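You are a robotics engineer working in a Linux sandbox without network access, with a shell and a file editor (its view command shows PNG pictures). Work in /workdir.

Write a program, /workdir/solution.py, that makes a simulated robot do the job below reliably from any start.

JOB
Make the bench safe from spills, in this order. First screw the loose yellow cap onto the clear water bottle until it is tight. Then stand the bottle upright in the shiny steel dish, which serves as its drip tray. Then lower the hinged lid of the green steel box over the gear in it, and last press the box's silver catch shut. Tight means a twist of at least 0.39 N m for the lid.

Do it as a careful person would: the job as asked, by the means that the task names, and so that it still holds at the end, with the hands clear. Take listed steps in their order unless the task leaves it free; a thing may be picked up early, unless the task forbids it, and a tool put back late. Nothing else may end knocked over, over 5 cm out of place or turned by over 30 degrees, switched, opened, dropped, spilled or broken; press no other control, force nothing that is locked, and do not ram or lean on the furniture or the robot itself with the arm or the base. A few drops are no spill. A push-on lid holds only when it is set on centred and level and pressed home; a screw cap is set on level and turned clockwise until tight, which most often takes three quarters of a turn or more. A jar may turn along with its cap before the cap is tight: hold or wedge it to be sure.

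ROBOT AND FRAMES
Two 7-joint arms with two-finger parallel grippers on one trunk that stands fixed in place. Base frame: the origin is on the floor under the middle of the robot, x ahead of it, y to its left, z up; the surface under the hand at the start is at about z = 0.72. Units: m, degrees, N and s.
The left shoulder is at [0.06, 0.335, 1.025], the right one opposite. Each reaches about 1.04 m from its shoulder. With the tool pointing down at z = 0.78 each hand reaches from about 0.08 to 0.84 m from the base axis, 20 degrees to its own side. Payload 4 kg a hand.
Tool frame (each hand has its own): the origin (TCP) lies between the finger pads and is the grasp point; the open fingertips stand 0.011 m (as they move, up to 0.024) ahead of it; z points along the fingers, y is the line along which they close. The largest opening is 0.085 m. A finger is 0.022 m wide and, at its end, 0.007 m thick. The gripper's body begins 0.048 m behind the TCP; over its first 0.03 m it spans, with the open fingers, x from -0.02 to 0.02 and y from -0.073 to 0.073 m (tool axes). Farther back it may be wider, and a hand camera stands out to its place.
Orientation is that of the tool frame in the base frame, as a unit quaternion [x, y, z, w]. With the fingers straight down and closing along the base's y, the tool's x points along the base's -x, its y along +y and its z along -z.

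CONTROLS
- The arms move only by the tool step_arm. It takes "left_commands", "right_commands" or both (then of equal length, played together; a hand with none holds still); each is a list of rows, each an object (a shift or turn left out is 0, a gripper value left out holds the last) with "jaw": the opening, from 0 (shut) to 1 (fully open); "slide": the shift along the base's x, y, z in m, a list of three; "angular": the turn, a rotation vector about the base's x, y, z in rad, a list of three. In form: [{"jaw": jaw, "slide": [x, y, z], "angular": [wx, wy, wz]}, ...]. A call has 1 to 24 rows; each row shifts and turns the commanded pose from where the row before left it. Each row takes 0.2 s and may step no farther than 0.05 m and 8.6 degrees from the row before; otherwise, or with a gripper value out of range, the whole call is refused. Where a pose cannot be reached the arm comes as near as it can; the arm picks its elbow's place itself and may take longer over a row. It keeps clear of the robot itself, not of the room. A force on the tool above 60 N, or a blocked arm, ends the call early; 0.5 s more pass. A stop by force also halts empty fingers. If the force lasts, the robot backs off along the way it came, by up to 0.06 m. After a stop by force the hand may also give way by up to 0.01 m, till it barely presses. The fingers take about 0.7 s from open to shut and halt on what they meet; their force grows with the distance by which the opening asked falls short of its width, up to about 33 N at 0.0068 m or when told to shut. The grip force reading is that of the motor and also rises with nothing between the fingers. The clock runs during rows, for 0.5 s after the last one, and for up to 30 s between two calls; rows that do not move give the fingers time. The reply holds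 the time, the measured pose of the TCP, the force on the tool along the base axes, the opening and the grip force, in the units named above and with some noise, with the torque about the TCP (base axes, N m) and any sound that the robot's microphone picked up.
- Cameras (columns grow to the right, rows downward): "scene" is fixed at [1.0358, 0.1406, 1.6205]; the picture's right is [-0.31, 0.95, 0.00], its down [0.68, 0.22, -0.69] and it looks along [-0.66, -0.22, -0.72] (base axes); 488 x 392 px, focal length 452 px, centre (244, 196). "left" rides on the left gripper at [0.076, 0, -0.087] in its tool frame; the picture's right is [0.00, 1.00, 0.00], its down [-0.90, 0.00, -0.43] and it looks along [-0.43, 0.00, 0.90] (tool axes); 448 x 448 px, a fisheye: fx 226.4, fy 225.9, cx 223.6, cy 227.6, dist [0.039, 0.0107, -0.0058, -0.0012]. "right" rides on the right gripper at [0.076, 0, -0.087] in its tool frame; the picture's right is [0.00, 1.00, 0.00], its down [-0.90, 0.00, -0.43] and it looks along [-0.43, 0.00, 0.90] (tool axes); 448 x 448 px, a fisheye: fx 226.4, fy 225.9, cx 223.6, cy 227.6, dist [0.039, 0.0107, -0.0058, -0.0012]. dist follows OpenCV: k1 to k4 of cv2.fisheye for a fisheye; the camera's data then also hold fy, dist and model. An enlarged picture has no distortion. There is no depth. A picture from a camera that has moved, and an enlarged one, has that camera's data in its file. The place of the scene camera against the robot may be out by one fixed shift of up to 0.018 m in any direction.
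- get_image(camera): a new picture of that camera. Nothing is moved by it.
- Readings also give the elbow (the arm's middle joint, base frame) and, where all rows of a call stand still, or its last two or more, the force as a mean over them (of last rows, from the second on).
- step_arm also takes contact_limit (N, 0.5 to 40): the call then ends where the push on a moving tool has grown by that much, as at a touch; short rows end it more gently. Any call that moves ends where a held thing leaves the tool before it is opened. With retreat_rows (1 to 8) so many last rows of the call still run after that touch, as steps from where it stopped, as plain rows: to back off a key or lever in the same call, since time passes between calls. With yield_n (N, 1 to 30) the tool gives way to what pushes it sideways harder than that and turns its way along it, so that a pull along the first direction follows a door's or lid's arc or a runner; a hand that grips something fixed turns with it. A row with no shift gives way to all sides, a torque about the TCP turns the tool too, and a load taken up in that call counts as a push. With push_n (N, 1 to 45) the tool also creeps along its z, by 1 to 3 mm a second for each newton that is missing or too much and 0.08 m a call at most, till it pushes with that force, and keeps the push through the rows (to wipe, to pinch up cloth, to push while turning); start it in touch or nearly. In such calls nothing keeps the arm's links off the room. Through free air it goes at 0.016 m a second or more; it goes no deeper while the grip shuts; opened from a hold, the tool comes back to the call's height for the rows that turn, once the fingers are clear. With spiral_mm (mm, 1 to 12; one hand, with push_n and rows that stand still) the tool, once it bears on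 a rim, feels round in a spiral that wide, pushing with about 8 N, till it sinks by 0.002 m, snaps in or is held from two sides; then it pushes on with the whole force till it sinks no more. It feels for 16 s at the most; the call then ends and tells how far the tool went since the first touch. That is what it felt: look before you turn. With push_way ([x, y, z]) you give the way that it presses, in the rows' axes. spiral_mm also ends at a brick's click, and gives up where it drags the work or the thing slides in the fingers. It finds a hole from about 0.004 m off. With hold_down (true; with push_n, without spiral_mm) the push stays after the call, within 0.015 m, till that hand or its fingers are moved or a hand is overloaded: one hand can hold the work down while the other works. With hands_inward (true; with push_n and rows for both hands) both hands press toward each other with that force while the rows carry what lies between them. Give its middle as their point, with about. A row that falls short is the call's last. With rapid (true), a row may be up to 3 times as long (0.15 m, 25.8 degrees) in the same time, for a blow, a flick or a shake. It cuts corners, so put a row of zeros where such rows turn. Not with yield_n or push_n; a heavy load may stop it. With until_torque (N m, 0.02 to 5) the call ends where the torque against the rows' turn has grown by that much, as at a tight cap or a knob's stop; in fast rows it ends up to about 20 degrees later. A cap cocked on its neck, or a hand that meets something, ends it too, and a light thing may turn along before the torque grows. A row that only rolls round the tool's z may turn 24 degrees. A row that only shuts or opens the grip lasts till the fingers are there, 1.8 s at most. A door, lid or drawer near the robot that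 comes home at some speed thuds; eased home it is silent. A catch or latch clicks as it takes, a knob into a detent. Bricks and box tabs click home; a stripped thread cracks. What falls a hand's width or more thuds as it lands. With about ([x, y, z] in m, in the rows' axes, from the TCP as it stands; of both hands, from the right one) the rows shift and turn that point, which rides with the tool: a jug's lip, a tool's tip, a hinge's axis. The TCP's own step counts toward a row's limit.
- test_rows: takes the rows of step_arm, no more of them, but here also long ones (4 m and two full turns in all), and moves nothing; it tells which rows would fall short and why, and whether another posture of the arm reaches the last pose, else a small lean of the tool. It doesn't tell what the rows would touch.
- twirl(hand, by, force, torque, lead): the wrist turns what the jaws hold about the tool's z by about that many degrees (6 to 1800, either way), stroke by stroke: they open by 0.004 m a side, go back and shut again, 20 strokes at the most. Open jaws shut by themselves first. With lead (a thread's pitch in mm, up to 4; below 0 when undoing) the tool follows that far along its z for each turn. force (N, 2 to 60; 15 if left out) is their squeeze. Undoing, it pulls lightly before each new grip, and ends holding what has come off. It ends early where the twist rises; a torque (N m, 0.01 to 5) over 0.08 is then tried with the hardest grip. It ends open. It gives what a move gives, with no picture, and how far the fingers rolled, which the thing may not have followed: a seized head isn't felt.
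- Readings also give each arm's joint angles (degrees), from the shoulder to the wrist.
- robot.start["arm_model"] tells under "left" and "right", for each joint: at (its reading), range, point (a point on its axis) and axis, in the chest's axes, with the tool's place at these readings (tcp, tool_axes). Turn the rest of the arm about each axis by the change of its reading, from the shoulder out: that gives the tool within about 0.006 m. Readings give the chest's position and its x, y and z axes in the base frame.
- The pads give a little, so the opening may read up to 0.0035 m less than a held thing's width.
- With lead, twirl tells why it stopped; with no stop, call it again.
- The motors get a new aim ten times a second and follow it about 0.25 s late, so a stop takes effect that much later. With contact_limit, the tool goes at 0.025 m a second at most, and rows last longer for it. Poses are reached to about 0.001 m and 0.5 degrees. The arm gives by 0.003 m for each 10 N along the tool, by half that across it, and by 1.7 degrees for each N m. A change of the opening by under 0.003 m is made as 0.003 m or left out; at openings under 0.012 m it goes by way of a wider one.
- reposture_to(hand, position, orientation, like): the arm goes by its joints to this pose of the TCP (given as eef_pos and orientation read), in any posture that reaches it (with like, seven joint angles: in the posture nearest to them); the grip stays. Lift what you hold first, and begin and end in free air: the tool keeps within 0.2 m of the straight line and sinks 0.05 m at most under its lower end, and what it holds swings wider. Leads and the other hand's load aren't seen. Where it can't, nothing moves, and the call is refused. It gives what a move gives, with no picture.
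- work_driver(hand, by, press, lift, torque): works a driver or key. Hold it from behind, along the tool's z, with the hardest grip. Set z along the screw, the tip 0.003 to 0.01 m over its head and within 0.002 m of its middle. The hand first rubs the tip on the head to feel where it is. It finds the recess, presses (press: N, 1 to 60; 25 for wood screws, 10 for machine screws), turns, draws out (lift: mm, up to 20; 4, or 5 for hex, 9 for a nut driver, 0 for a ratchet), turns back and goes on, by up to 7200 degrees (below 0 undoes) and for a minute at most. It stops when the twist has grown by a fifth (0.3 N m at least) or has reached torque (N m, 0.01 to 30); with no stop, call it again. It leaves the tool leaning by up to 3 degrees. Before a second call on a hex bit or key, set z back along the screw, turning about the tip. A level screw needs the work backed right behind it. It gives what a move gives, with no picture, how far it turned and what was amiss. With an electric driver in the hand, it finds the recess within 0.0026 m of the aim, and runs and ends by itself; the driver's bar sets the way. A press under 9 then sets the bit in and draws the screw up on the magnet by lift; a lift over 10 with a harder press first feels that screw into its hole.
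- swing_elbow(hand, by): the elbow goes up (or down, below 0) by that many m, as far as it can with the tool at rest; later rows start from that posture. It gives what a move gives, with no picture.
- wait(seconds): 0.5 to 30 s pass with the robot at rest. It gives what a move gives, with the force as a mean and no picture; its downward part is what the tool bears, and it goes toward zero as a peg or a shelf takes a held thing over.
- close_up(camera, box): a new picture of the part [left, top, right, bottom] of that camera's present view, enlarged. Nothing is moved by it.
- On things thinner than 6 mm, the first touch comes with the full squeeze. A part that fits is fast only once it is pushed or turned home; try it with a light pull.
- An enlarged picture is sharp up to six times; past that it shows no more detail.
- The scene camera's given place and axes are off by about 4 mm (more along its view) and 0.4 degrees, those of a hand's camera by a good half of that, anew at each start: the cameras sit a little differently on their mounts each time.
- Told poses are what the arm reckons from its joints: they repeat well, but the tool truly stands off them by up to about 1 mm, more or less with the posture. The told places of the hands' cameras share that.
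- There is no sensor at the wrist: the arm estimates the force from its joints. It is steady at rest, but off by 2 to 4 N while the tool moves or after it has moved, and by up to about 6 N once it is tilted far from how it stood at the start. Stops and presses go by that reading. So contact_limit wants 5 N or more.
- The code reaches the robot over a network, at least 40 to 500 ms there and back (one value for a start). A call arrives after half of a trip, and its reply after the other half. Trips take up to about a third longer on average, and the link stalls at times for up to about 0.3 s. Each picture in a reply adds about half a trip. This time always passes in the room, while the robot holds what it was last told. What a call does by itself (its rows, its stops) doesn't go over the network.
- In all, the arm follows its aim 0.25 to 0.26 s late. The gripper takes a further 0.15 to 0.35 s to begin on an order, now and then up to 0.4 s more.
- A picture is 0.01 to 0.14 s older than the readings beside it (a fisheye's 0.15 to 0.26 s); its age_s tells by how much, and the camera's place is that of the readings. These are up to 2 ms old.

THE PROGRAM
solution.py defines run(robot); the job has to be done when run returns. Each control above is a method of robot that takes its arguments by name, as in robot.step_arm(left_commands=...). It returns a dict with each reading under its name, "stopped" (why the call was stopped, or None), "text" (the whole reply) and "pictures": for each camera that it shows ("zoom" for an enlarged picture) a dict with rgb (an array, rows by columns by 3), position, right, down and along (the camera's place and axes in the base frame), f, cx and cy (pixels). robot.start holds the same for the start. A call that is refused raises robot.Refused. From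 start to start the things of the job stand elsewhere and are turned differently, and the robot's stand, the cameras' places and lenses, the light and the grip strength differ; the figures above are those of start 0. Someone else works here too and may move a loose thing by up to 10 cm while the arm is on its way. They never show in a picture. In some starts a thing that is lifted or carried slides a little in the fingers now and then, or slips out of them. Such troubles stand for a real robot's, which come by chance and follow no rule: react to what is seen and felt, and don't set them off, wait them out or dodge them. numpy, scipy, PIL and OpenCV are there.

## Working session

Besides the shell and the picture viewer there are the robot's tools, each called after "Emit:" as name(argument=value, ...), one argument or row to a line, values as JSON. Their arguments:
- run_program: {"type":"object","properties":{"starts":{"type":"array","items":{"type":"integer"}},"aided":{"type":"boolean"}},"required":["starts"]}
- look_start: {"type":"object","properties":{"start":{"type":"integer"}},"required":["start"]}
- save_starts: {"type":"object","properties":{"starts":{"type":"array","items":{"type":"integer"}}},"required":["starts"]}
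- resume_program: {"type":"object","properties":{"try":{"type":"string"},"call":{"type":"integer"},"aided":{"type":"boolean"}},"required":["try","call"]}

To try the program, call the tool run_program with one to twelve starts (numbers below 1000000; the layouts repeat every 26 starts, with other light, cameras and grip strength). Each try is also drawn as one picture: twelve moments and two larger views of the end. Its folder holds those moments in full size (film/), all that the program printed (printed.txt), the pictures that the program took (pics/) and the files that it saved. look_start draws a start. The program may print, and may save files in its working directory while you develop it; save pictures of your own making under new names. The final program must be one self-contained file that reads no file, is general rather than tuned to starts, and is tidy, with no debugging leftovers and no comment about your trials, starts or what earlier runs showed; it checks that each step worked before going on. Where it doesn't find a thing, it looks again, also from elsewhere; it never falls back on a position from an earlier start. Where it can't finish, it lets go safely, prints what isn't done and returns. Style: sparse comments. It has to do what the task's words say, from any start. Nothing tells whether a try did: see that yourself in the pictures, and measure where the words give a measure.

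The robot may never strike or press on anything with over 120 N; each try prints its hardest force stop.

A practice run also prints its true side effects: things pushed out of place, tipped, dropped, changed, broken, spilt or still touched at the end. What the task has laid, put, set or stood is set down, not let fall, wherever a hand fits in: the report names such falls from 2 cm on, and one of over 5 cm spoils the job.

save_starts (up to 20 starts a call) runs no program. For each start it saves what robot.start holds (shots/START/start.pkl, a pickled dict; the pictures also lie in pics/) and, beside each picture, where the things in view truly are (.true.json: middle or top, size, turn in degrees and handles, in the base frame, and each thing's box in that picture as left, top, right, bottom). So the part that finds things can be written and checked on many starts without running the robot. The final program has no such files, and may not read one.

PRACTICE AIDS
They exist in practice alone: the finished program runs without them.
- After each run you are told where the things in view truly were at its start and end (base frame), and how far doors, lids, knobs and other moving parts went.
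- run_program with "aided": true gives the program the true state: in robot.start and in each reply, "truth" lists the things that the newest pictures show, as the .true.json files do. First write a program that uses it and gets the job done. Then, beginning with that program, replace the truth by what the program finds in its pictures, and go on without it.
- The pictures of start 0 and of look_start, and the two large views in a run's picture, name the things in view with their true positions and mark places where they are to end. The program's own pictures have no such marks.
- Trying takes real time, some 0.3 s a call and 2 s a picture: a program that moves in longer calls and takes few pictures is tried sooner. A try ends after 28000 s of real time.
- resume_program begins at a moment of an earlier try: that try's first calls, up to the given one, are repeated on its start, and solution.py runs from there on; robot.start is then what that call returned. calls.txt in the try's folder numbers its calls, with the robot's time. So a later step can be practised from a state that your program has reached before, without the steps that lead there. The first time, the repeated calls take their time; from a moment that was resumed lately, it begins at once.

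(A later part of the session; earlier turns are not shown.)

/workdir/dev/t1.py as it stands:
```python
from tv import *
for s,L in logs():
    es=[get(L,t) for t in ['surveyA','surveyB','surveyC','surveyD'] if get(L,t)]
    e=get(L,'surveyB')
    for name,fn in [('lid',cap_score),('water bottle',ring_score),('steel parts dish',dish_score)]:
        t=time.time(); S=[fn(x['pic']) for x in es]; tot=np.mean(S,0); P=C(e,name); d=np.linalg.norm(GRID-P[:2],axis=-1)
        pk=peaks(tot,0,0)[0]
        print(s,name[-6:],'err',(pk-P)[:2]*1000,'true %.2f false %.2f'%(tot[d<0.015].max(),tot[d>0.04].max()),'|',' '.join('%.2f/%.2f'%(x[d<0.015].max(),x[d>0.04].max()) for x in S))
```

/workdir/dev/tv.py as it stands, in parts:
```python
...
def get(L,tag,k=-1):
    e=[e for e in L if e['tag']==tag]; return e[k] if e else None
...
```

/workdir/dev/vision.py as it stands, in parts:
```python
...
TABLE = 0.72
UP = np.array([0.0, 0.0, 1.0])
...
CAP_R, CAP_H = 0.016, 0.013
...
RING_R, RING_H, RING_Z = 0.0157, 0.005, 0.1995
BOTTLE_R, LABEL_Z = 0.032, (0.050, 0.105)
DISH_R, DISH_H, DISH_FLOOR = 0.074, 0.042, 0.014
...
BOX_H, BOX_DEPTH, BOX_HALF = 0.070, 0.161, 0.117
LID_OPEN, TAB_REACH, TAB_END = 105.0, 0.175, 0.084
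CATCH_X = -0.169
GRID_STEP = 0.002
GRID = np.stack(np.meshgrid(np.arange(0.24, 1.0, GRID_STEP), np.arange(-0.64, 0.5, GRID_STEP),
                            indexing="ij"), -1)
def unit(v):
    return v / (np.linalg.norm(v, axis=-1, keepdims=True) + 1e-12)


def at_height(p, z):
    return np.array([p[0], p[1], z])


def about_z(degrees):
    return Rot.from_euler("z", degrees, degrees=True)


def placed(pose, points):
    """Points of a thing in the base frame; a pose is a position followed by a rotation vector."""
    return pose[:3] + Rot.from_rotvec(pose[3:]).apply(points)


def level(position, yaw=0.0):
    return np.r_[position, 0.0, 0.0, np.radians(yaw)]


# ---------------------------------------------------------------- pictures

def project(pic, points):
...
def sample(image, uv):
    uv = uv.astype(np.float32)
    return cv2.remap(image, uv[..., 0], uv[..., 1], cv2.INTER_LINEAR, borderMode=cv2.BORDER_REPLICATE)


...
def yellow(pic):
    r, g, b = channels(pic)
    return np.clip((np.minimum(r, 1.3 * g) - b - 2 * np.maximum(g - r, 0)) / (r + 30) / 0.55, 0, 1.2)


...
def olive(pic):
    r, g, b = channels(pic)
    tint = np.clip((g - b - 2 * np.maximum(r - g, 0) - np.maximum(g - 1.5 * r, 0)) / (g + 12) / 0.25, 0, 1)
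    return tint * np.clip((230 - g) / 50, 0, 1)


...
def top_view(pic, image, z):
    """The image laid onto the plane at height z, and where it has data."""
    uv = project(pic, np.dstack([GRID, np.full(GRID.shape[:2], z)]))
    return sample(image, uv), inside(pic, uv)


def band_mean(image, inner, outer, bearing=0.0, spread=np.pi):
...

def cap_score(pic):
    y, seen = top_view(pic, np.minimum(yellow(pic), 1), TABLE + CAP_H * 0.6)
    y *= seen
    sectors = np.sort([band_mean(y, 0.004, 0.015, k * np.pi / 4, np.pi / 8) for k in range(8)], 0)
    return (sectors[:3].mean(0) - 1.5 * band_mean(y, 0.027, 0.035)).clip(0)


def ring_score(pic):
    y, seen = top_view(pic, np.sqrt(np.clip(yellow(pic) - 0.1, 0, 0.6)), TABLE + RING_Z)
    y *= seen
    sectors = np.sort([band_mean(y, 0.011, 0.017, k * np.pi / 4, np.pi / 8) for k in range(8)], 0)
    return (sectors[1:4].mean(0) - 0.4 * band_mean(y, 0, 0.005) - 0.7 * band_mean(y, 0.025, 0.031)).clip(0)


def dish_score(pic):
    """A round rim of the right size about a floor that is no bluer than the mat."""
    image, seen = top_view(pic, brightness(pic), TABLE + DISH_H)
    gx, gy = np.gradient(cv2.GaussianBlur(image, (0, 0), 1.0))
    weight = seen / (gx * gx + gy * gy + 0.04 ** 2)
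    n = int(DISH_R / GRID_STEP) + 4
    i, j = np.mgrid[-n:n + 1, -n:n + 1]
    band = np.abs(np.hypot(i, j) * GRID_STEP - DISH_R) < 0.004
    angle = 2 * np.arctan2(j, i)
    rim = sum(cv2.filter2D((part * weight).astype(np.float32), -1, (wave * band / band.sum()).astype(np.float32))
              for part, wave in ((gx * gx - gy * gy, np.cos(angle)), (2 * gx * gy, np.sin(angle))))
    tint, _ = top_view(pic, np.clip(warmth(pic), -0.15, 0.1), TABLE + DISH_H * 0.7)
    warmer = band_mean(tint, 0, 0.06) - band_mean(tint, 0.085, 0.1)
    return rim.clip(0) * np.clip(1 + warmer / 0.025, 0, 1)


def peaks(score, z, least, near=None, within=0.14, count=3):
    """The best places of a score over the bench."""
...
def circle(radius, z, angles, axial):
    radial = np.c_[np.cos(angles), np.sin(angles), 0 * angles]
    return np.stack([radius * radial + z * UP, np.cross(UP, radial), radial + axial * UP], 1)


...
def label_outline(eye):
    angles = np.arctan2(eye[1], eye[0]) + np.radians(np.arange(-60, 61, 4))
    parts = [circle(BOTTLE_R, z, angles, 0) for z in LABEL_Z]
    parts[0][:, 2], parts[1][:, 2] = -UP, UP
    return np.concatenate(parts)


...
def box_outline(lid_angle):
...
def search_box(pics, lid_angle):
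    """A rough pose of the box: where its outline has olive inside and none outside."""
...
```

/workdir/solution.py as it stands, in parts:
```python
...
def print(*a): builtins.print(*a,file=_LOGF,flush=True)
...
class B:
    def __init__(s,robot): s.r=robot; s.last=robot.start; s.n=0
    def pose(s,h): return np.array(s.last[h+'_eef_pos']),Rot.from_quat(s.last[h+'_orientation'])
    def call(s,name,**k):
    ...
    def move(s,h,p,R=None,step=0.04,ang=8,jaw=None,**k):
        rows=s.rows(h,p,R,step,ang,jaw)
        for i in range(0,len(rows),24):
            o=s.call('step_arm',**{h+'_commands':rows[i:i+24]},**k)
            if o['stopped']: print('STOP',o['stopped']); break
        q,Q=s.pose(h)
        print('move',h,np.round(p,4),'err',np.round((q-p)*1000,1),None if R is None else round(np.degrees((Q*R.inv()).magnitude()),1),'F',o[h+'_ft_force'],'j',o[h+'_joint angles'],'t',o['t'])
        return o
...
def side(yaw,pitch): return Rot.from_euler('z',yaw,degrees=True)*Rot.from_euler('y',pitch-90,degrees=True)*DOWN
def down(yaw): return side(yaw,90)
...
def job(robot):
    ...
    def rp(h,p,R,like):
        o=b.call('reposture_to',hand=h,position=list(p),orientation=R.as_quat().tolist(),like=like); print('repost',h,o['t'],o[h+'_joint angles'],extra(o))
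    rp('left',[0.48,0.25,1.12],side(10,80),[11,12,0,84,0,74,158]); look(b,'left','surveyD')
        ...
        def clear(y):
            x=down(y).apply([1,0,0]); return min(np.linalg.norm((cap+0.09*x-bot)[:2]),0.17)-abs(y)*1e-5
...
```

```bash
cd /workdir/dev && python3 - <<'E'
s=open('vision.py').read()
s=s.replace("BOTTLE_R, LABEL_Z = 0.032, (0.050, 0.105)","BOTTLE_R, LABEL_Z = 0.032, (0.0645, 0.1125)\nGRIP_Z = 0.115\nCAP_TIGHT, CAP_SEATED, CAP_ON_RIM = 0.0105, 0.0135, 0.020   # the cap's middle above the neck ring")
s=s.replace('''    angles = np.arctan2(eye[1], eye[0]) + np.radians(np.arange(-60, 61, 4))
    parts = [circle(BOTTLE_R, z, angles, 0) for z in LABEL_Z]''','''    """The label's green borders, about the place where the bottle is gripped."""
    angles = np.arctan2(eye[1], eye[0]) + np.radians(np.arange(-60, 61, 4))
    parts = [circle(BOTTLE_R, z - GRIP_Z, angles, 0) for z in LABEL_Z]''')
s=s.replace('''    """A round rim of the right size about a floor that is no bluer than the mat."""''','''    """A round rim of the right size about a floor that is neither bluer nor much darker than the mat."""''')
s=s.replace('''    warmer = band_mean(tint, 0, 0.06) - band_mean(tint, 0.085, 0.1)
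    return rim.clip(0) * np.clip(1 + warmer / 0.025, 0, 1)
''','''    warmer, lighter = (band_mean(v, 0, 0.06) - band_mean(v, 0.085, 0.1) for v in (tint, image))
    return rim.clip(0) * np.clip(1 + warmer / 0.025, 0, 1) * np.clip(2 + lighter / 0.2, 0, 1)


def bare_mat(pic):
    """Where the bench shows nothing but its grey mat."""
    smooth = cv2.GaussianBlur(pic["rgb"].astype(np.float32), (0, 0), 2)
    colour, seen = top_view(pic, np.log(smooth + 15), TABLE)
    off = colour - np.median(colour[seen], 0)
    return seen & (np.ptp(off, axis=-1) < 0.12) & (np.abs(off.mean(-1)) < 0.5)
''')
s=s.replace('''def cap_score(pic):
    y, seen = top_view(pic, np.minimum(yellow(pic), 1), TABLE + CAP_H * 0.6)''','''def cap_score(pic, z):
    y, seen = top_view(pic, np.minimum(yellow(pic), 1), z)''')
open('vision.py','w').write(s)
E
cat > job.py <<'E'


# ---------------------------------------------------------------- the arms

SHOULDER = {"left": np.array([0.06, 0.335]), "right": np.array([0.06, -0.335])}
FULL_OPENING = 0.085
TIP_AHEAD = 0.0225
TOUCH_N = 6
HOLD_PITCH = 30
HOLD_POSTURE = [-45, 58, -25, 100, -45, 50, -42]


class Setback(Exception):
    """A step went wrong in a way that letting go and looking again may mend."""


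def tool(yaw, pitch=90):
    """Fingers pointing pitch degrees below the level, toward yaw, with the camera on the near side."""
    return about_z(yaw) * Rot.from_euler("y", pitch - 90, degrees=True) * Rot.from_quat([0, 1, 0, 0])


def heading(rot):
    """The yaw of a tool, counted within the turn that the left wrist can make."""
    y = rot.apply([0, 1, 0])
    return (np.degrees(np.arctan2(-y[0], y[1])) + 45) % 360 - 45


def toward(yaw):
    return about_z(yaw).apply([1.0, 0, 0])


def apart(a, b):
    return np.linalg.norm(np.asarray(a)[..., :2] - np.asarray(b)[..., :2], axis=-1)


def from_segment(points, a, b):
    points, a, b = np.asarray(points)[..., :2], np.asarray(a)[..., :2], np.asarray(b)[..., :2]
    s = np.clip(np.sum((points - a) * (b - a), -1) / (np.sum((b - a) ** 2, -1) + 1e-12), 0, 1)
    return np.linalg.norm(points - a - s[..., None] * (b - a), axis=-1)


def hold_yaw(place):
    """The way to point at the bottle that leaves the right wrist at an easy distance from its shoulder."""
    d = place[:2] - SHOULDER["right"]
    reach, hand, wrist = np.linalg.norm(d), 0.27, 0.5
    cos = np.clip((reach ** 2 + hand ** 2 - wrist ** 2) / (2 * reach * hand), -0.3, np.cos(np.radians(35)))
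    return np.degrees(np.arctan2(d[1], d[0]) + np.arccos(cos))


class Hand:
    def __init__(self, robot, name, readings):
        self.robot, self.name, self.readings = robot, name, readings
        self.lens_shift = np.zeros(3)

    @property
    def pos(self):
        return np.array(self.readings[self.name + "_eef_pos"], float)

    @property
    def rot(self):
        return Rot.from_quat(self.readings[self.name + "_orientation"])

    @property
    def width(self):
        return self.readings[self.name + "_width"]

    def call(self, control, **arguments):
        reply = getattr(self.robot, control)(**arguments)
        self.readings.update(reply)
        return reply

    def play(self, rows, **options):
        for i in range(0, len(rows), 24):
            stopped = self.call("step_arm", **{self.name + "_commands": rows[i:i + 24]}, **options)["stopped"]
            if stopped:
                return stopped
        return None

    def rows_through(self, poses, step, turn):
        rows, pos, rot = [], self.pos, self.rot
        for goal, goal_rot in poses:
            yaw, goal_yaw = (heading(rot), heading(goal_rot)) if self.name == "left" else (0, 0)
            base = about_z(-yaw) * rot
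            lean = (about_z(-goal_yaw) * goal_rot * base.inv()).as_rotvec()
            angle = np.degrees(np.linalg.norm(lean)) + abs(goal_yaw - yaw)
            n = int(np.ceil(max(1, np.linalg.norm(goal - pos) / step, angle / turn)))
            way = [about_z(yaw + (goal_yaw - yaw) * s) * Rot.from_rotvec(lean * s) * base
                   for s in np.linspace(0, 1, n + 1)]
            rows += [{"slide": ((goal - pos) / n).tolist(), "angular": (b * a.inv()).as_rotvec().tolist()}
                     for a, b in zip(way, way[1:])]
            pos, rot = goal, goal_rot
        return rows

    def follow(self, poses, step=0.04, turn=8, **options):
        stopped = self.play(self.rows_through(poses, step, turn), **options)
        if stopped:
            raise Setback(f"the {self.name} hand was {stopped}")
        goal, rot = poses[-1]
        if np.linalg.norm(goal - self.pos) > 0.006 or (rot * self.rot.inv()).magnitude() > 0.06:
            raise Setback(f"the {self.name} hand cannot reach {np.round(goal, 3)}")

    def go(self, goal, rot=None, **options):
        self.follow([(np.array(goal, float), self.rot if rot is None else rot)], **options)

    def go_exactly(self, goal, rot, **options):
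        for _ in range(3):
            self.go(goal, rot, **options)
            if np.linalg.norm(goal - self.pos) < 0.0006:
                break

    def rise(self, z, **options):
        if self.pos[2] < z - 0.003:
            self.go(at_height(self.pos, z), **options)

    def feel(self, goal, rot=None):
        """Creeps toward the goal; tells whether it touched something on the way."""
        rows = self.rows_through([(np.array(goal, float), self.rot if rot is None else rot)], 0.002, 8)
        return self.play(rows, contact_limit=TOUCH_N) is not None

    def open_to(self, width):
        self.play([{"jaw": min(1.0, width / FULL_OPENING)}])

    def reposture(self, goal, rot, like):
        reply = self.call("reposture_to", hand=self.name, position=[float(v) for v in goal],
                          orientation=rot.as_quat().tolist(), like=like)
        if reply["stopped"]:
            raise Setback(f"the {self.name} arm was {reply['stopped']}")

    def corrected(self, pic):
        pic = {k: np.asarray(v) if isinstance(v, list) else v for k, v in pic.items()}
        return dict(pic, position=pic["position"] + self.rot.apply(self.lens_shift))

    def look(self):
        return self.corrected(self.robot.get_image(camera=self.name)["pictures"][self.name])

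    def zoom(self, pic, place, radius):
        """An enlarged picture of a ball of this radius in the present view."""
        size = pic["rgb"].shape[0]
        half = int(np.clip(pic["f"] * radius / np.linalg.norm(place - pic["position"]), 38, size / 2 - 1))
        u, v = (int(c) for c in np.clip(project(pic, place), half, size - half))
        reply = self.robot.close_up(camera=self.name, box=[u - half, v - half, u + half, v + half])
        return self.corrected(reply["pictures"]["zoom"])


# ---------------------------------------------------------------- the job

LOOKOUT = {"left": ([0.48, 0.25, 1.12], tool(10, 80), [11, 12, 0, 84, 0, 74, 158]),
           "right": ([0.52, -0.38, 1.12], tool(-25, 80), [-5, 15, 0, 82, 0, 75, 160])}
VIEWPOINTS = [("left", *LOOKOUT["left"][:2]), ("right", *LOOKOUT["right"][:2]),
              ("left", [0.50, 0.04, 1.12], tool(-10, 80)), ("right", [0.60, -0.16, 1.12], tool(-5, 78)),
              ("right", [0.42, -0.20, 1.16], tool(-10, 90)), ("right", [0.66, -0.32, 1.10], tool(-25, 80)),
              ("left", [0.62, 0.08, 1.10], tool(-10, 80)), ("left", [0.42, 0.15, 1.16], tool(0, 90))]
DISH_LOOKOUT = ([0.50, 0.0, 1.16], tool(-22, 76))
CLOSE_ROUNDS = [0.008, 0.004, 0.002, 0.0013]
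LEFT_REACH = 0.63
CAPPING_YAW = 45
CARRY_Z = 1.0
TORQUE = 0.6
ATTEMPTS = 6


def lid_pose(box, angle):
    """The left hand with the lid's tab between its fingers, coming in from the side of the box."""
    t, pitch = np.radians([angle, np.interp(angle, [15, 45, LID_OPEN], [35, 42, 80])])
    along, normal = np.array([-np.cos(t), 0, np.sin(t)]), np.array([np.sin(t), 0, np.cos(t)])
    z = np.cos(pitch) * toward(-80) - np.sin(pitch) * UP
    y = unit(normal - z * (normal @ z))
    x = np.cross(y, z)
    corner = TAB_REACH * along + [0, TAB_END, 0]
    tcp = corner + np.interp(angle, [10, 60], [-0.0045, 0]) * x + 0.011 * y - (TIP_AHEAD - 0.014) * z
    return placed(box, tcp), Rot.from_rotvec(box[3:]) * Rot.from_matrix(np.c_[x, y, z])


def catch_pose(box, angle, z, gap=0.0):
    """Shut fingers beside the catch's tongue when that has turned by angle from open."""
    tcp = [CATCH_X, 0, 0] + 0.018 * toward(angle - 90) - (0.011 + gap) * toward(angle)
    return at_height(placed(box, tcp), z), tool(np.degrees(box[5]) + 90 + angle)


class Job:
    def __init__(self, robot):
        readings = dict(robot.start)
        self.left, self.right = Hand(robot, "left", readings), Hand(robot, "right", readings)
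        self.bottle = self.cap = self.dish = self.box = self.bare = None
        self.capped = False
        self.holding_bottle = self.holding_cap = False

    # ------------------------------------------------------------ looking

    def measure_ring(self, hand, pic, guess):
        ring = at_height(guess, guess[2] + RING_Z)
        pose, share = fit([hand.zoom(pic, ring, 0.04)], yellow, ring_outline, level(ring),
                          [0.008, 0.008, 0.008, 0, 0, 0], [0.012, *CLOSE_ROUNDS[:3], 0.002])
        return pose[:3] if share > 0.55 and abs(pose[2] - ring[2]) < 0.012 else None

    def measure_cap(self, hand, pic, guess, outline=cap_outline):
        pose, share = fit([hand.zoom(pic, guess, 0.035)], yellow, outline, level(guess),
                          [0.008, 0.008, 0.008, 0, 0, 0], [0.012, *CLOSE_ROUNDS[:3], 0.002])
        return pose[:3] if share > 0.7 and abs(pose[2] - guess[2]) < 0.016 else None

    def measure_bottle(self, hand, pic, guess):
        """The foot of the upright bottle near the guess, told by its neck ring or by the cap on it."""
        if self.capped:
            top = self.measure_cap(hand, pic, guess + (RING_Z + CAP_SEATED) * UP, cap_top_outline)
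        else:
            top = self.measure_ring(hand, pic, guess)
        return None if top is None else at_height(top, guess[2])

    def search_bottle(self, hand, pic):
        for self.capped in (False, True):
            score = cap_score(pic, TABLE + RING_Z + CAP_SEATED) - 0.5 if self.capped else ring_score(pic)
            for guess in peaks(score, TABLE, 0.17):
                foot = self.measure_bottle(hand, pic, guess) if apart(guess, pic["position"]) < 0.5 else None
                if foot is not None:
                    return foot
        self.capped = False
        return None

    def search_cap(self, hand, pic):
        z = TABLE + CAP_H / 2
        for guess in peaks(cap_score(pic, z), z, 0.7):
            cap = self.measure_cap(hand, pic, guess)
            if cap is not None:
                return at_height(cap, z)
        return None

    def measure_box(self, pics, lid_angle, guess=None):
        guess = search_box(pics, lid_angle) if guess is None else guess
        return fit(pics, olive, box_outline(lid_angle), guess, [0.02, 0.02, 0, 0, 0, 0.1], [0.02, 0.012, 0.007])

    def to_lookout(self, hand):
        hand.rise(1.08)
        hand.reposture(*LOOKOUT[hand.name])

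    def survey(self):
        """Finds the bottle, the cap, the dish and the box, from as many viewpoints as it takes."""
        self.bottle = self.cap = self.dish = self.box = None
        self.bare = np.zeros(GRID.shape[:2], bool)
        for hand in sorted((self.left, self.right), key=lambda h: -abs(h.pos[1])):
            self.to_lookout(hand)
        rims = []
        for name, position, rot in VIEWPOINTS:
            hand, other = (self.left, self.right) if name == "left" else (self.right, self.left)
            if apart(other.pos, position) < 0.33:
                other.go(*LOOKOUT[other.name][:2])
            hand.go(position, rot)
            pic = hand.look()
            self.bare |= bare_mat(pic)
            rims.append(dish_score(pic))
            if self.bottle is None:
                self.bottle = self.search_bottle(hand, pic)
            if self.cap is None and not self.capped:
                self.cap = self.search_cap(hand, pic)
            if self.box is None and name == "left":
                box, share = self.measure_box([pic], LID_OPEN)
                self.box = box if share > 0.5 else None
            if len(rims) >= 4:
                self.dish = next(iter(peaks(np.sort(rims, 0)[-2:].mean(0), TABLE + DISH_FLOOR, 0.42)), None)
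                found = {"bottle": self.bottle, "cap": self.bottle if self.capped else self.cap,
                         "dish": self.dish, "box": self.box}
                missing = [thing for thing, place in found.items() if place is None]
                if not missing:
                    return
        raise Setback("cannot find the " + " or the ".join(missing))

    def from_box(self, points):
        """How far points lie from the box and from the space under its open lid."""
        local = (np.asarray(points)[..., :2] - self.box[:2]) @ about_z(np.degrees(self.box[5])).as_matrix()[:2, :2]
        return np.linalg.norm((np.abs(local - [-0.065, 0]) - [0.11, BOX_HALF]).clip(0), axis=-1)

    def from_clutter(self):
        """A map of the distance to the nearest thing on the bench other than the bottle and the cap."""
        bare = self.bare | (apart(GRID, self.bottle) < 0.06)
        if self.cap is not None:
            bare |= apart(GRID, self.cap) < 0.03
        bare = cv2.morphologyEx(bare.astype(np.uint8), cv2.MORPH_CLOSE, np.ones((4, 4), np.uint8))
        room = cv2.distanceTransform(bare, cv2.DIST_L2, 5) * GRID_STEP
        return np.minimum.reduce([room, apart(GRID, self.dish) - DISH_R, self.from_box(GRID)])

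    # ------------------------------------------------------------ the bottle

    def grip_bottle(self):
        """Comes in from the side by stages, looking at each whether the bottle still stands there."""
        right = self.right
        if apart(self.left.pos, self.bottle) < 0.35:
            self.left.go(*LOOKOUT["left"][:2])
        yaw = hold_yaw(self.bottle)
        rot = tool(yaw, HOLD_PITCH)
        right.reposture(self.bottle + (GRIP_Z + 0.27) * UP - 0.11 * toward(yaw), rot, HOLD_POSTURE)
        for back, up in ((0.11, 0.2), (0.11, 0.12), (0.11, 0.04), (0.075, 0.035), (0.045, 0.035)):
            right.go(self.bottle + (GRIP_Z + up) * UP - back * toward(yaw), rot, step=0.03)
            foot = self.measure_bottle(right, right.look(), self.bottle)
            if foot is None or apart(foot, self.bottle) > (0.015 if up > 0.1 else 0.008):
                raise Setback("the bottle is no longer where it stood")
            if up > 0.1:
                self.bottle = foot
        right.go(self.bottle + GRIP_Z * UP, rot, step=0.015)
        self.shut_on_bottle()

    def shut_on_bottle(self):
        right = self.right
        right.open_to(0)
        if not 0.05 < right.width < 0.07:
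            raise Setback("the fingers missed the bottle")
        self.holding_bottle = True
        self.bottle = at_height(right.pos, self.bottle[2])
        label = self.measure_label(0)
        if label is not None:
            right.lens_shift += right.rot.inv().apply(self.bottle + GRIP_Z * UP - label[:3])

    def measure_label(self, tilt):
        right = self.right
        upright = right.rot * tool(0, HOLD_PITCH).inv()
        pic = right.zoom(right.look(), right.pos - 0.03 * UP, 0.058)
        pose, share = fit([pic], green, label_outline, np.r_[right.pos, upright.as_rotvec()],
                          [0.003, 0.003, 0.012, 0, tilt, 0], [0.022, 0.012, 0.005, 0.002], contrast=0.2)
        return pose if share > 0.55 else None

    def bottle_in_hand(self):
        """The foot and the attitude of the held bottle, as it now sits in the fingers."""
        right = self.right
        if right.width < 0.05:
            self.holding_bottle = False
            raise Setback("the bottle slipped out of the fingers")
        label = self.measure_label(0.15)
        if label is None:
            return right.pos - GRIP_Z * UP, right.rot * tool(0, HOLD_PITCH).inv()
        return placed(label, -GRIP_Z * UP), Rot.from_rotvec(label[3:])

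    def carry_bottle(self, foot_goal, yaw, step):
        """Takes the bottle's foot to the goal, standing it upright on the way."""
        right = self.right
        foot, attitude = self.bottle_in_hand()
        turn = about_z(yaw) * attitude.inv()
        right.go(foot_goal + turn.apply(right.pos - foot), turn * right.rot, step=step, turn=3)

    def lower_bottle(self, floor):
        """Lowers the bottle till it stands; gives how far above the floor that was."""
        right = self.right
        self.carry_bottle(floor + 0.008 * UP, heading(right.rot), 0.008)
        foot, _ = self.bottle_in_hand()
        hang = right.pos[2] - foot[2]
        right.feel(at_height(right.pos, floor[2] + hang - 0.008))
        return right.pos[2] - hang - floor[2]

    def work_spot(self):
        """The nearest bare place where the left hand gets at both the neck and the cap, and how high to carry."""
        room = self.from_clutter()
        spots, spot_room = GRID[::5, ::5].reshape(-1, 2), room[::5, ::5].ravel()
        way = self.bottle[:2] + np.linspace(0, 1, 40)[:, None, None] * (spots - self.bottle[:2])
        cells = np.rint((way - GRID[0, 0]) / GRID_STEP).astype(int).clip(0, np.array(room.shape) - 1)
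        way_room = room[cells[..., 0], cells[..., 1]]
        blocked = way_room.min(0) < min(BOTTLE_R + 0.008, way_room[0, 0] - 0.003)
        cost = apart(spots, self.bottle) + 20 * (BOTTLE_R + 0.018 - spot_room).clip(0)
        cost += 20 * ((apart(spots, SHOULDER["left"]) - LEFT_REACH).clip(0) + (0.1 - self.from_box(spots)).clip(0)
                      + (0.37 - spots[:, 0]).clip(0) + (spots[:, 1] - 0.02).clip(0))
        if not self.capped:
            blocked |= from_segment(self.cap, self.bottle[:2], spots) < BOTTLE_R + CAP_R + 0.01
            arms = np.array([from_segment(self.cap, p, p - 0.3 * toward(hold_yaw(p))[:2]) for p in spots])
            cost += 20 * (0.13 - arms).clip(0)
        best = np.argmin(cost + 0.15 * blocked)
        return at_height(spots[best], TABLE), DISH_H + 0.025 if blocked[best] else 0.015

    def move_to_work_spot(self):
        right = self.right
        spot, lift = self.work_spot()
        if apart(spot, self.bottle) < 0.012:
            return
        right.go(right.pos + lift * UP, step=0.008)
        start, stages = self.bottle, int(np.ceil(apart(spot, self.bottle) / 0.08))
        for s in np.linspace(0, 1, stages + 1)[1:]:
            place = start + s * (spot - start)
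            self.carry_bottle(place + lift * UP, hold_yaw(place), 0.012)
        if abs(self.lower_bottle(spot)) > 0.007:
            raise Setback("the bottle does not stand on the bare bench")
        self.bottle = spot
        self.release_bottle()
        right.go(spot + GRIP_Z * UP, tool(hold_yaw(spot), HOLD_PITCH), step=0.008, turn=3)
        self.shut_on_bottle()

    def release_bottle(self):
        self.right.open_to(2 * BOTTLE_R + 0.004)
        self.right.open_to(FULL_OPENING)
        self.holding_bottle = False

    def back_off_bottle(self):
        right = self.right
        right.go(right.pos - 0.1 * toward(heading(right.rot)) + 0.04 * UP, step=0.02)

    # ------------------------------------------------------------ the cap

    def measure_neck(self):
        """The middle of the neck ring. Two views half a turn apart also tell how the left camera sits."""
        left, seen = self.left, []
        for yaw in (CAPPING_YAW + 180, CAPPING_YAW):
            left.go(at_height(self.bottle, CARRY_Z), tool(yaw))
            ring = self.bottle + RING_Z * UP
            pic = left.zoom(left.look(), ring, 0.032)
            pose, share = fit([pic], yellow, ring_outline, level(ring), [0.01, 0.01, 0.01, 0, 0, 0],
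                              [0.012, *CLOSE_ROUNDS])
            if share < 0.5:
                raise Setback("cannot make out the bottle's neck")
            seen.append((pose[:3], left.rot))
        neck = at_height(np.mean([p for p, _ in seen], 0), TABLE + RING_Z)
        left.lens_shift += np.mean([rot.inv().apply(neck - p) for p, rot in seen], 0)
        return neck

    def pick_yaw(self):
        """The turn of the left hand that keeps its fingers, knuckles and camera clearest of other things."""
        room, cap = self.from_clutter(), self.cap
        wrist = self.bottle - 0.3 * toward(heading(self.right.rot))

        def clearance(yaw):
            fingers = [cap + s * 0.033 * toward(yaw + 90) for s in (-1, 1)]
            body = [cap - 0.085 * toward(yaw)] + [cap + s * 0.055 * toward(yaw + 90) for s in (-1, 1)]
            low = min(room[tuple(np.rint((p[:2] - GRID[0, 0]) / GRID_STEP).astype(int).clip(0, room.shape[0] - 1))]
                      for p in fingers)
            high = min((from_segment(body, self.bottle, wrist) - 0.07).min(), (self.from_box(body) - 0.02).min())
            return min(low - 0.012, 0.015) * 3 + min(high, 0.06)

        return max(sorted(range(0, 271, 15), key=lambda yaw: abs(yaw - CAPPING_YAW)), key=clearance)

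    def pick_cap(self):
        left = self.left
        rot = tool(self.pick_yaw())
        left.open_to(0.052)
        left.go(at_height(self.cap, CARRY_Z), rot)
        for height in (0.15, 0.07, 0.05):
            left.go(at_height(self.cap, TABLE + height), rot)
            cap = self.measure_cap(left, left.look(), self.cap)
            if cap is None or apart(cap, self.cap) > 0.015:
                raise Setback("the cap is no longer where it lay")
            self.cap = at_height(cap, self.cap[2])
        if not left.feel(at_height(self.cap, TABLE + 0.012), rot) or left.pos[2] > TABLE + 0.026:
            raise Setback("the fingers did not come down on the bench around the cap")
        left.go(at_height(self.cap, left.pos[2] + 0.004), rot)
        left.open_to(0)
        if abs(left.width - 2 * CAP_R) > 0.004:
            raise Setback("the fingers missed the cap")
        self.holding_cap = True
        left.rise(CARRY_Z, step=0.02)

    def cap_in_hand(self, pic):
        left = self.left
        guess = np.r_[left.pos + left.rot.apply([0, 0, 0.018]), (left.rot * tool(0).inv()).as_rotvec()]
        pose, share = fit([pic], yellow, cap_outline, guess, [0.006, 0.002, 0.006, 0, 0.2, 0], [0.012, *CLOSE_ROUNDS])
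        if share < 0.5 or abs(left.width - 2 * CAP_R) > 0.004:
            raise Setback("the cap is not held as it should be")
        return pose

    def line_up_cap(self, neck, height):
        """Holds the cap level and centred this far above the neck ring; gives how far it is below the TCP."""
        left = self.left
        for _ in range(5):
            pic = left.zoom(left.look(), (neck + left.pos) / 2, 0.036)
            cap = self.cap_in_hand(pic)
            ring, share = fit([pic], yellow, ring_outline, level(neck), [0.002, 0.002, 0.0007, 0, 0, 0],
                              CLOSE_ROUNDS[1:])
            goal = at_height(ring if share > 0.6 else neck, neck[2] + height)
            turn = about_z(CAPPING_YAW) * Rot.from_rotvec(cap[3:]).inv()
            if turn.magnitude() < 0.035:
                turn = Rot.identity()
                if apart(goal, cap) < 0.0005 and abs(goal[2] - cap[2]) < 0.002:
                    break
            left.go(goal + turn.apply(left.pos - cap[:3]), turn * left.rot, step=0.008, turn=4)
        return left.pos[2] - cap[2]

    def seat_cap(self, neck):
        left = self.left
        left.go(at_height(neck, CARRY_Z), tool(CAPPING_YAW), step=0.02)
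        half_way = neck[2] + (CAP_SEATED + CAP_ON_RIM) / 2
        for attempt in range(3):
            hang = self.line_up_cap(neck, CAP_ON_RIM + 0.014)
            if not left.feel(at_height(left.pos, neck[2] + hang + CAP_SEATED - 0.007)):
                raise Setback("the cap met no neck")
            if attempt == 2 and left.pos[2] - hang > half_way:
                left.play([{}] * 3, push_n=8, spiral_mm=4)
            if left.pos[2] - hang < half_way:
                left.open_to(0.047)
                self.holding_cap, self.capped = False, True
                return
            left.go(left.pos + 0.014 * UP, step=0.008)
        raise Setback("the cap does not go onto the neck")

    def cap_on_neck(self, guess):
        left = self.left
        pose, share = fit([left.zoom(left.look(), guess, 0.026)], yellow, cap_top_outline, level(guess),
                          [0.004, 0.004, 0.004, 0, 0, 0], CLOSE_ROUNDS)
        if share < 0.7:
            raise Setback("the cap does not sit on the neck")
        return pose[:3]

    def tighten(self, neck):
        left = self.left
        start = self.cap_on_neck(neck + CAP_SEATED * UP)
        left.go_exactly(at_height(neck, start[2] + 0.0195), tool(CAPPING_YAW), step=0.008)
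        for _ in range(3):
            reply = left.call("twirl", hand="left", by=540, force=20, torque=TORQUE, lead=3)
            if "rose to the torque" in reply["text"]:
                break
        else:
            raise Setback(f"the cap does not tighten: {reply['stopped']}")
        left.open_to(0.047)
        left.go(at_height(neck, start[2] + 0.0195), tool(CAPPING_YAW))
        end = self.cap_on_neck(neck + CAP_TIGHT * UP)
        if start[2] - end[2] < 0.0015 and end[2] - neck[2] > CAP_TIGHT + 0.001:
            raise Setback("the cap binds before it is down")
        left.open_to(FULL_OPENING)
        left.rise(1.08)

    # ------------------------------------------------------------ the four steps

    def screw_cap_on(self):
        self.survey()
        self.grip_bottle()
        self.move_to_work_spot()
        if self.capped:
            neck = self.bottle + RING_Z * UP
            self.left.open_to(0.047)
            self.left.go(at_height(neck, CARRY_Z), tool(CAPPING_YAW))
            neck = at_height(self.cap_on_neck(neck + CAP_SEATED * UP), neck[2])
        else:
            neck = self.measure_neck()
            self.pick_cap()
            self.seat_cap(neck)
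        self.tighten(neck)

    def stand_in_dish(self):
        left, right = self.left, self.right
        if not self.holding_bottle:
            self.survey()
            self.grip_bottle()
        left.go(*DISH_LOOKOUT)
        hover = (DISH_H - DISH_FLOOR + 0.025) * UP
        right.go(right.pos + (DISH_H + 0.025) * UP, step=0.012)
        for _ in range(4):
            self.carry_bottle(self.dish + hover, hold_yaw(self.dish), 0.018)
            score = sum(dish_score(hand.look()) for hand in (left, right))
            seen = peaks(score, self.dish[2], 0.55, near=self.dish)
            if not seen:
                raise Setback("cannot see the dish under the bottle")
            moved, self.dish = apart(seen[0], self.dish), seen[0]
            if moved < 0.012:
                break
        self.carry_bottle(self.dish + hover, hold_yaw(self.dish), 0.008)
        if abs(self.lower_bottle(self.dish)) > 0.007:
            raise Setback("the bottle does not stand on the floor of the dish")
        self.release_bottle()
        self.back_off_bottle()
        foot = self.measure_bottle(right, right.look(), self.dish)
        right.rise(1.05)
        if foot is None or apart(foot, self.dish) > 0.022:
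            raise Setback("the bottle does not stand upright in the dish")

    def view_box(self):
        """Looks at the box from above; gives whether its lid is down."""
        left, pics = self.left, []
        left.rise(1.03)
        middle = at_height(placed(self.box, [-BOX_DEPTH / 2, 0, 0]), 1.03)
        for yaw in sorted((90, 270), key=lambda yaw: abs(yaw - heading(left.rot))):
            left.go(middle + 0.076 * toward(yaw), tool(yaw))
            pics.append(left.look())
        fits = {angle: self.measure_box(pics, angle) for angle in (0, LID_OPEN)}
        covered = {angle: self.lid_cover(pics, box, angle) * share for angle, (box, share) in fits.items()}
        angle = max(covered, key=covered.get)
        if covered[angle] < 0.5:
            raise Setback("cannot make out the box")
        self.box = fits[angle][0]
        return angle == 0

    @staticmethod
    def lid_cover(pics, box, angle):
        """The share of the lid's face that looks olive, were it at this angle."""
        reach, across = np.mgrid[0.02:0.15:0.01, -0.1:0.101:0.01].reshape(2, -1)
        t = np.radians(angle)
        points = placed(box, np.c_[-reach * np.cos(t), across, reach * np.sin(t)])
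        return np.mean([sample(olive(pic), project(pic, points)[None]) > 0.3 for pic in pics])

    def check_box_in_place(self, lid_angle):
        box, share = self.measure_box([self.left.look()], lid_angle, self.box)
        if share < 0.3 or apart(box, self.box) > 0.008:
            raise Setback("the box is no longer where it stood")

    def lower_lid(self):
        left = self.left
        left.open_to(0.043)
        if self.view_box():
            return
        tcp, rot = lid_pose(self.box, LID_OPEN)
        around_tab = tcp - rot.apply([0, 0.01, 0])
        left.go(around_tab - rot.apply([0, 0, 0.06]), rot)
        self.check_box_in_place(LID_OPEN)
        if left.feel(around_tab, rot):
            raise Setback("the fingers met the lid's edge")
        left.open_to(0.022)
        left.follow([lid_pose(self.box, a) for a in np.arange(LID_OPEN, 17, -3)], step=0.01)
        left.follow([lid_pose(self.box, a) for a in (*np.arange(16.5, 5, -1.5), *np.arange(5, -1.1, -0.5))],
                    step=0.005)
        left.open_to(0.043)
        left.go(left.pos - 0.03 * toward(np.degrees(self.box[5])), step=0.01)
        if not self.view_box():
            raise Setback("the lid is still up")

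    def catch_is_shut(self):
        left = self.left
        yaw = np.degrees(self.box[5])
        pivot = placed(self.box, [CATCH_X, 0, 0.007])
        left.go(pivot + 0.085 * UP, tool(yaw + 180))
        pose, share = fit([left.zoom(left.look(), pivot, 0.03)], not_olive, tongue_outline, level(pivot, yaw),
                          [0.003, 0.003, 0, 0, 0, 0.3], [0.005, 0.003, 0.002, 0.0015])
        return share > 0.7 and abs(np.degrees(pose[5]) - yaw) < 4

    def shut_catch(self):
        left = self.left
        if left.width > 0.06 and not self.view_box():
            raise Setback("the lid is up")
        left.open_to(0)
        on_lid = placed(self.box, [CATCH_X + 0.02, -0.035, 0.003]) + 0.0244 * UP
        left.go(on_lid + 0.08 * UP, catch_pose(self.box, 0, 0)[1])
        self.check_box_in_place(0)
        left.go(on_lid + 0.012 * UP)
        if not left.feel(on_lid - 0.012 * UP) or abs(left.pos[2] - on_lid[2]) > 0.005:
            raise Setback("the lid does not lie flat on the box")
        z = left.pos[2] + 0.0012
        for end in (96, 102):
            left.rise(z + 0.03)
            tcp, rot = catch_pose(self.box, 0, z, gap=0.009)
            left.go(tcp + 0.03 * UP, rot)
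            if left.feel(tcp, rot):
                raise Setback("the fingers met the catch from above")
            sweep = [catch_pose(self.box, a, z) for a in np.linspace(0, end, 25)]
            left.play(left.rows_through(sweep, 0.003, 8), contact_limit=8)
            left.go(left.pos - 0.008 * toward(heading(left.rot) - 90), step=0.004)
            left.rise(z + 0.04)
            if self.catch_is_shut():
                left.rise(1.05)
                return
        raise Setback("the catch is not shut")

    # ------------------------------------------------------------ letting go

    def let_go(self):
        """Sets down whatever is held and takes both hands clear."""
        left, right = self.left, self.right
        if self.holding_cap and left.width > 0.008:
            left.rise(CARRY_Z)
            left.go(at_height(self.cap, CARRY_Z), tool(self.pick_yaw()), step=0.02)
            left.go(at_height(self.cap, TABLE + 0.05), step=0.02)
            left.feel(at_height(self.cap, TABLE + 0.012))
        self.holding_cap = False
        if left.pos[2] < 1.0:
            left.open_to(0.047)
        left.rise(1.08)
        left.open_to(FULL_OPENING)
        if self.holding_bottle:
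            if right.pos[2] > TABLE + GRIP_Z + 0.003:
                right.feel(at_height(right.pos, TABLE + GRIP_Z - 0.005))
            self.release_bottle()
        if right.pos[2] < 0.95:
            right.open_to(FULL_OPENING)
            self.back_off_bottle()
        right.rise(1.08)


def run(robot):
    job = Job(robot)
    steps = [("screw the cap on", job.screw_cap_on), ("stand the bottle in the dish", job.stand_in_dish),
             ("lower the box's lid", job.lower_lid), ("press the catch shut", job.shut_catch)]
    for number, (what, step) in enumerate(steps):
        for _ in range(ATTEMPTS):
            try:
                step()
                break
            except (Setback, robot.Refused) as trouble:
                print(f"Trying to {what}: {trouble}")
            try:
                job.let_go()
            except (Setback, robot.Refused) as trouble:
                print(f"Letting go: {trouble}")
        else:
            print("Not done: " + "; ".join(name for name, _ in steps[number:]))
            return
    print("Done: the bottle is capped and in its dish, the box is shut and latched.")
E
cat > logger.py <<'E'


import pickle, sys, traceback
_run, _fit, _LOG, _F = run, fit, [], open('dev.txt','w')
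def _say(*a): print(*a,file=_F,flush=True)
def _where():
    f=sys._getframe(); names=[]
    while f:
        if type(f.f_locals.get('self')).__name__=='Job': names.append(f.f_code.co_name)
        f=f.f_back
    return '/'.join(names[::-1][1:] or names)
def fit(pics,feature,outline,start,sigma,reaches,**k):
    p,q=_fit(pics,feature,outline,start,sigma,reaches,**k)
    _say('FIT',_where(),len(_LOG)-1,feature.__name__,np.round(p[:3],4),'d',np.round((p[:3]-start[:3])*1000,1),'rot',np.round(np.degrees((Rot.from_rotvec(start[3:]).inv()*Rot.from_rotvec(p[3:])).as_rotvec()),1),'q %.2f'%q)
    return p,q
class _Proxy:
    def __init__(s,r): s.r=r; s.start=r.start; s.Refused=r.Refused; s.last=r.start; s.T={}; s.shown={}; s.n=0; s.tr(r.start)
    def tr(s,o):
        T={t['name']:t for t in o.get('truth') or []}; s.T.update(T)
        for n,t in T.items():
            if n in('water bottle','lid','steel parts dish','green steel battery box','battery box lid','battery box catch'):
                v=np.r_[np.array(t['centre'])*1000,t.get('tilt',t.get('now'))]
                if n not in s.shown or np.abs(v-s.shown[n]).max()>1.2: s.shown[n]=v; _say('TRUE',n,v.round(1).tolist())
        return list(T)
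    def __getattr__(s,name):
        def f(**k):
            s.n+=1
            try: o=getattr(s.r,name)(**k)
            except s.Refused as e: _say('REFUSED',s.n,name,e); raise
            if 'left_eef_pos' in o:
                s.last=o; h=k.get('hand') or ('left' if 'left_commands' in k else 'right')
                ex=[l for l in o['text'].split('\n') if not l.startswith(('t:','left_','right_','chest','truth'))]
                _say('CALL',s.n,_where(),name,h,'t',o['t'],o[h+'_eef_pos'],'w',o[h+'_width'],'F',o[h+'_ft_force'],'j',np.round(o[h+'_joint angles']).astype(int).tolist(),('EXTRA %s'%ex) if ex else '')
            else:
                fresh=s.tr(o); c=k['camera']
                _LOG.append(dict(tag=_where()+('_zoom' if name=='close_up' else ''),cam=c,pic=o['pictures']['zoom' if name=='close_up' else c],truth=dict(s.T),fresh=fresh,pose=(s.last[c+'_eef_pos'],s.last[c+'_orientation']) if c!='scene' else None,t=s.last['t'],call=s.n))
            return o
        return f
def run(robot):
    import builtins
    globals()['print']=lambda *a,**k:(builtins.print(*a,**k),None if k else builtins.print('PRINT',*a,file=_F,flush=True))
    try: _run(_Proxy(robot))
    finally: pickle.dump(_LOG,open('log.pkl','wb'))
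E
cat > ../build.sh <<'E'
#!/bin/sh
cd /workdir
if [ "$1" = final ]; then cat dev/vision.py dev/job.py > solution.py; else cat dev/vision.py dev/job.py dev/logger.py > solution.py; fi
python3 -m py_compile solution.py && wc -l solution.py
E
chmod +x ../build.sh; ../build.sh; sed -i "s/('lid',cap_score)/('lid',lambda p:cap_score(p,0.7265))/" t1.py; python3 t1.py | grep dish
```

```text
1067 solution.py
10 s dish err [ 1. -3.] true 0.53 false 0.22 | 0.71/0.33 0.64/0.35 0.68/0.32 0.59/0.32
2 s dish err [-1. -2.] true 0.54 false 0.21 | 0.60/0.28 0.61/0.33 0.58/0.33 0.51/0.36
3 s dish err [-3.  4.] true 0.51 false 0.23 | 0.60/0.23 0.69/0.33 0.65/0.37 0.44/0.32
4 s dish err [3. 0.] true 0.45 false 0.20 | 0.58/0.25 0.63/0.27 0.59/0.34 0.27/0.29
5 s dish err [ 0. -2.] true 0.34 false 0.20 | 0.59/0.27 0.63/0.31 0.26/0.36 0.00/0.31
6 s dish err [2. 0.] true 0.51 false 0.23 | 0.59/0.25 0.63/0.39 0.64/0.36 0.43/0.35
7 s dish err [3. 0.] true 0.48 false 0.21 | 0.53/0.28 0.51/0.35 0.55/0.34 0.36/0.31
9 s dish err [-6. -3.] true 0.50 false 0.21 | 0.62/0.31 0.62/0.30 0.59/0.34 0.37/0.30
1 s dish err [2. 1.] true 0.62 false 0.23 | 0.72/0.25 0.65/0.36 0.62/0.36
```

Emit:
run_program(
  starts=[11,12],
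  aided=true,
)

```text
start 11: the program ran to its end; ended at 326 s after 228 calls; force stops 0; side effects: none; picture: runs/018_start11/film.png
truly, at the start (base frame, m): water bottle middle [0.457, -0.216, 0.826], turned -178.0 degrees; steel parts dish middle [0.677, -0.333, 0.741], turned -110.0 degrees; battery box lid middle [0.646, 0.251, 0.87], turned to 105.0 degrees (shut 0.0, open 105.0); battery box catch middle [0.453, 0.246, 0.799], turned to 90.0 degrees (shut 0.0, open 90.0); green steel battery box middle [0.534, 0.25, 0.757], turned -90.0 degrees; lid middle [0.52, 0.0, 0.726], turned -90.0 degrees; black dual charger middle [0.538, 0.3, 0.739], turned -90.0 degrees; power bank middle [0.542, 0.19, 0.731], turned -90.0 degrees
truly, at the end (base frame, m): water bottle middle [0.68, -0.333, 0.84], turned 127.0 degrees; steel parts dish middle [0.677, -0.333, 0.741], turned -110.0 degrees; battery box lid middle [0.646, 0.251, 0.87], turned to 105.0 degrees (shut 0.0, open 105.0); battery box catch middle [0.453, 0.246, 0.799], turned to 90.0 degrees (shut 0.0, open 90.0); lid middle [0.68, -0.333, 0.944], turned -61.0 degrees; hex key middle [0.7, -0.48, 0.722], turned 0.0 degrees; grey wash bowl middle [0.863, -0.385, 0.747], turned -90.0 degrees; green steel battery box middle [0.534, 0.25, 0.757], turned -90.0 degrees; power bank middle [0.542, 0.19, 0.731], turned -90.0 degrees
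truly, parts that move: battery box lid turns from 0 (shut) to 105 (open) degrees: 105 at the start, 105 to 105 on the way, 105 at the end; battery box catch turns from 0 (shut) to 90 (open) degrees: 90 at the start, 90 to 90 on the way, 90 at the end; dual charger current roller turns from 0 (shut) to 360 (open) degrees: -0 at the start, -0 to -0 on the way, -0 at the end; kitchen scale tare button slides from 0 (shut) to 2 (open) mm: -0 at the start, -0 to -0 on the way, -0 at the end
Trying to stand the bottle in the dish: the bottle does not stand upright in the dish
Trying to stand the bottle in the dish: cannot find the cap
Trying to stand the bottle in the dish: cannot find the cap
Trying to stand the bottle in the dish: cannot find the cap
Trying to stand the bottle in the dish: cannot find the cap
Trying to stand the bottle in the dish: cannot find the cap
Not done: stand the bottle in the dish; lower the box's lid; press the catch shut

start 12: the program ran to its end; ended at 345 s after 228 calls; force stops 0; side effects: none; picture: runs/018_start12/film.png
truly, at the start (base frame, m): water bottle middle [0.481, -0.151, 0.826], turned -3.0 degrees; steel parts dish middle [0.545, -0.306, 0.741], turned -61.0 degrees; battery box lid middle [0.596, 0.251, 0.87], turned to 105.0 degrees (shut 0.0, open 105.0); battery box catch middle [0.403, 0.246, 0.799], turned to 90.0 degrees (shut 0.0, open 90.0); green steel battery box middle [0.484, 0.25, 0.757], turned -90.0 degrees; black dual charger middle [0.488, 0.3, 0.739], turned -90.0 degrees; power bank middle [0.492, 0.19, 0.731], turned -90.0 degrees
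truly, at the end (base frame, m): water bottle middle [0.541, -0.316, 0.84], turned -25.0 degrees; steel parts dish middle [0.545, -0.306, 0.741], turned -61.0 degrees; battery box lid middle [0.596, 0.251, 0.87], turned to 105.0 degrees (shut 0.0, open 105.0); battery box catch middle [0.403, 0.246, 0.799], turned to 90.0 degrees (shut 0.0, open 90.0); lid middle [0.541, -0.316, 0.944], turned -21.0 degrees; grey wash bowl middle [0.813, -0.385, 0.747], turned -90.0 degrees; hex key middle [0.65, -0.48, 0.722], turned 0.0 degrees; green steel battery box middle [0.484, 0.25, 0.757], turned -90.0 degrees; power bank middle [0.492, 0.19, 0.731], turned -90.0 degrees; cross screwdriver middle [0.705, -0.58, 0.735], turned -92.0 degrees
truly, parts that move: battery box lid turns from 0 (shut) to 105 (open) degrees: 105 at the start, 105 to 105 on the way, 105 at the end; battery box catch turns from 0 (shut) to 90 (open) degrees: 90 at the start, 90 to 90 on the way, 90 at the end; dual charger current roller turns from 0 (shut) to 360 (open) degrees: -0 at the start, -0 to -0 on the way, -0 at the end; dual charger start key slides from 0 (shut) to 2 (open) mm: -0 at the start, -0 to -0 on the way, -0 at the end; dual charger store key slides from 0 (shut) to 2 (open) mm: -0 at the start, -0 to -0 on the way, -0 at the end; kitchen scale tare button slides from 0 (shut) to 2 (open) mm: -0 at the start, -0 to -0 on the way, -0 at the end
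Trying to stand the bottle in the dish: the bottle does not stand upright in the dish
Trying to stand the bottle in the dish: cannot find the cap
Trying to stand the bottle in the dish: cannot find the cap
Trying to stand the bottle in the dish: cannot find the cap
Trying to stand the bottle in the dish: cannot find the cap
Trying to stand the bottle in the dish: cannot find the cap
Not done: stand the bottle in the dish; lower the box's lid; press the catch shut
```

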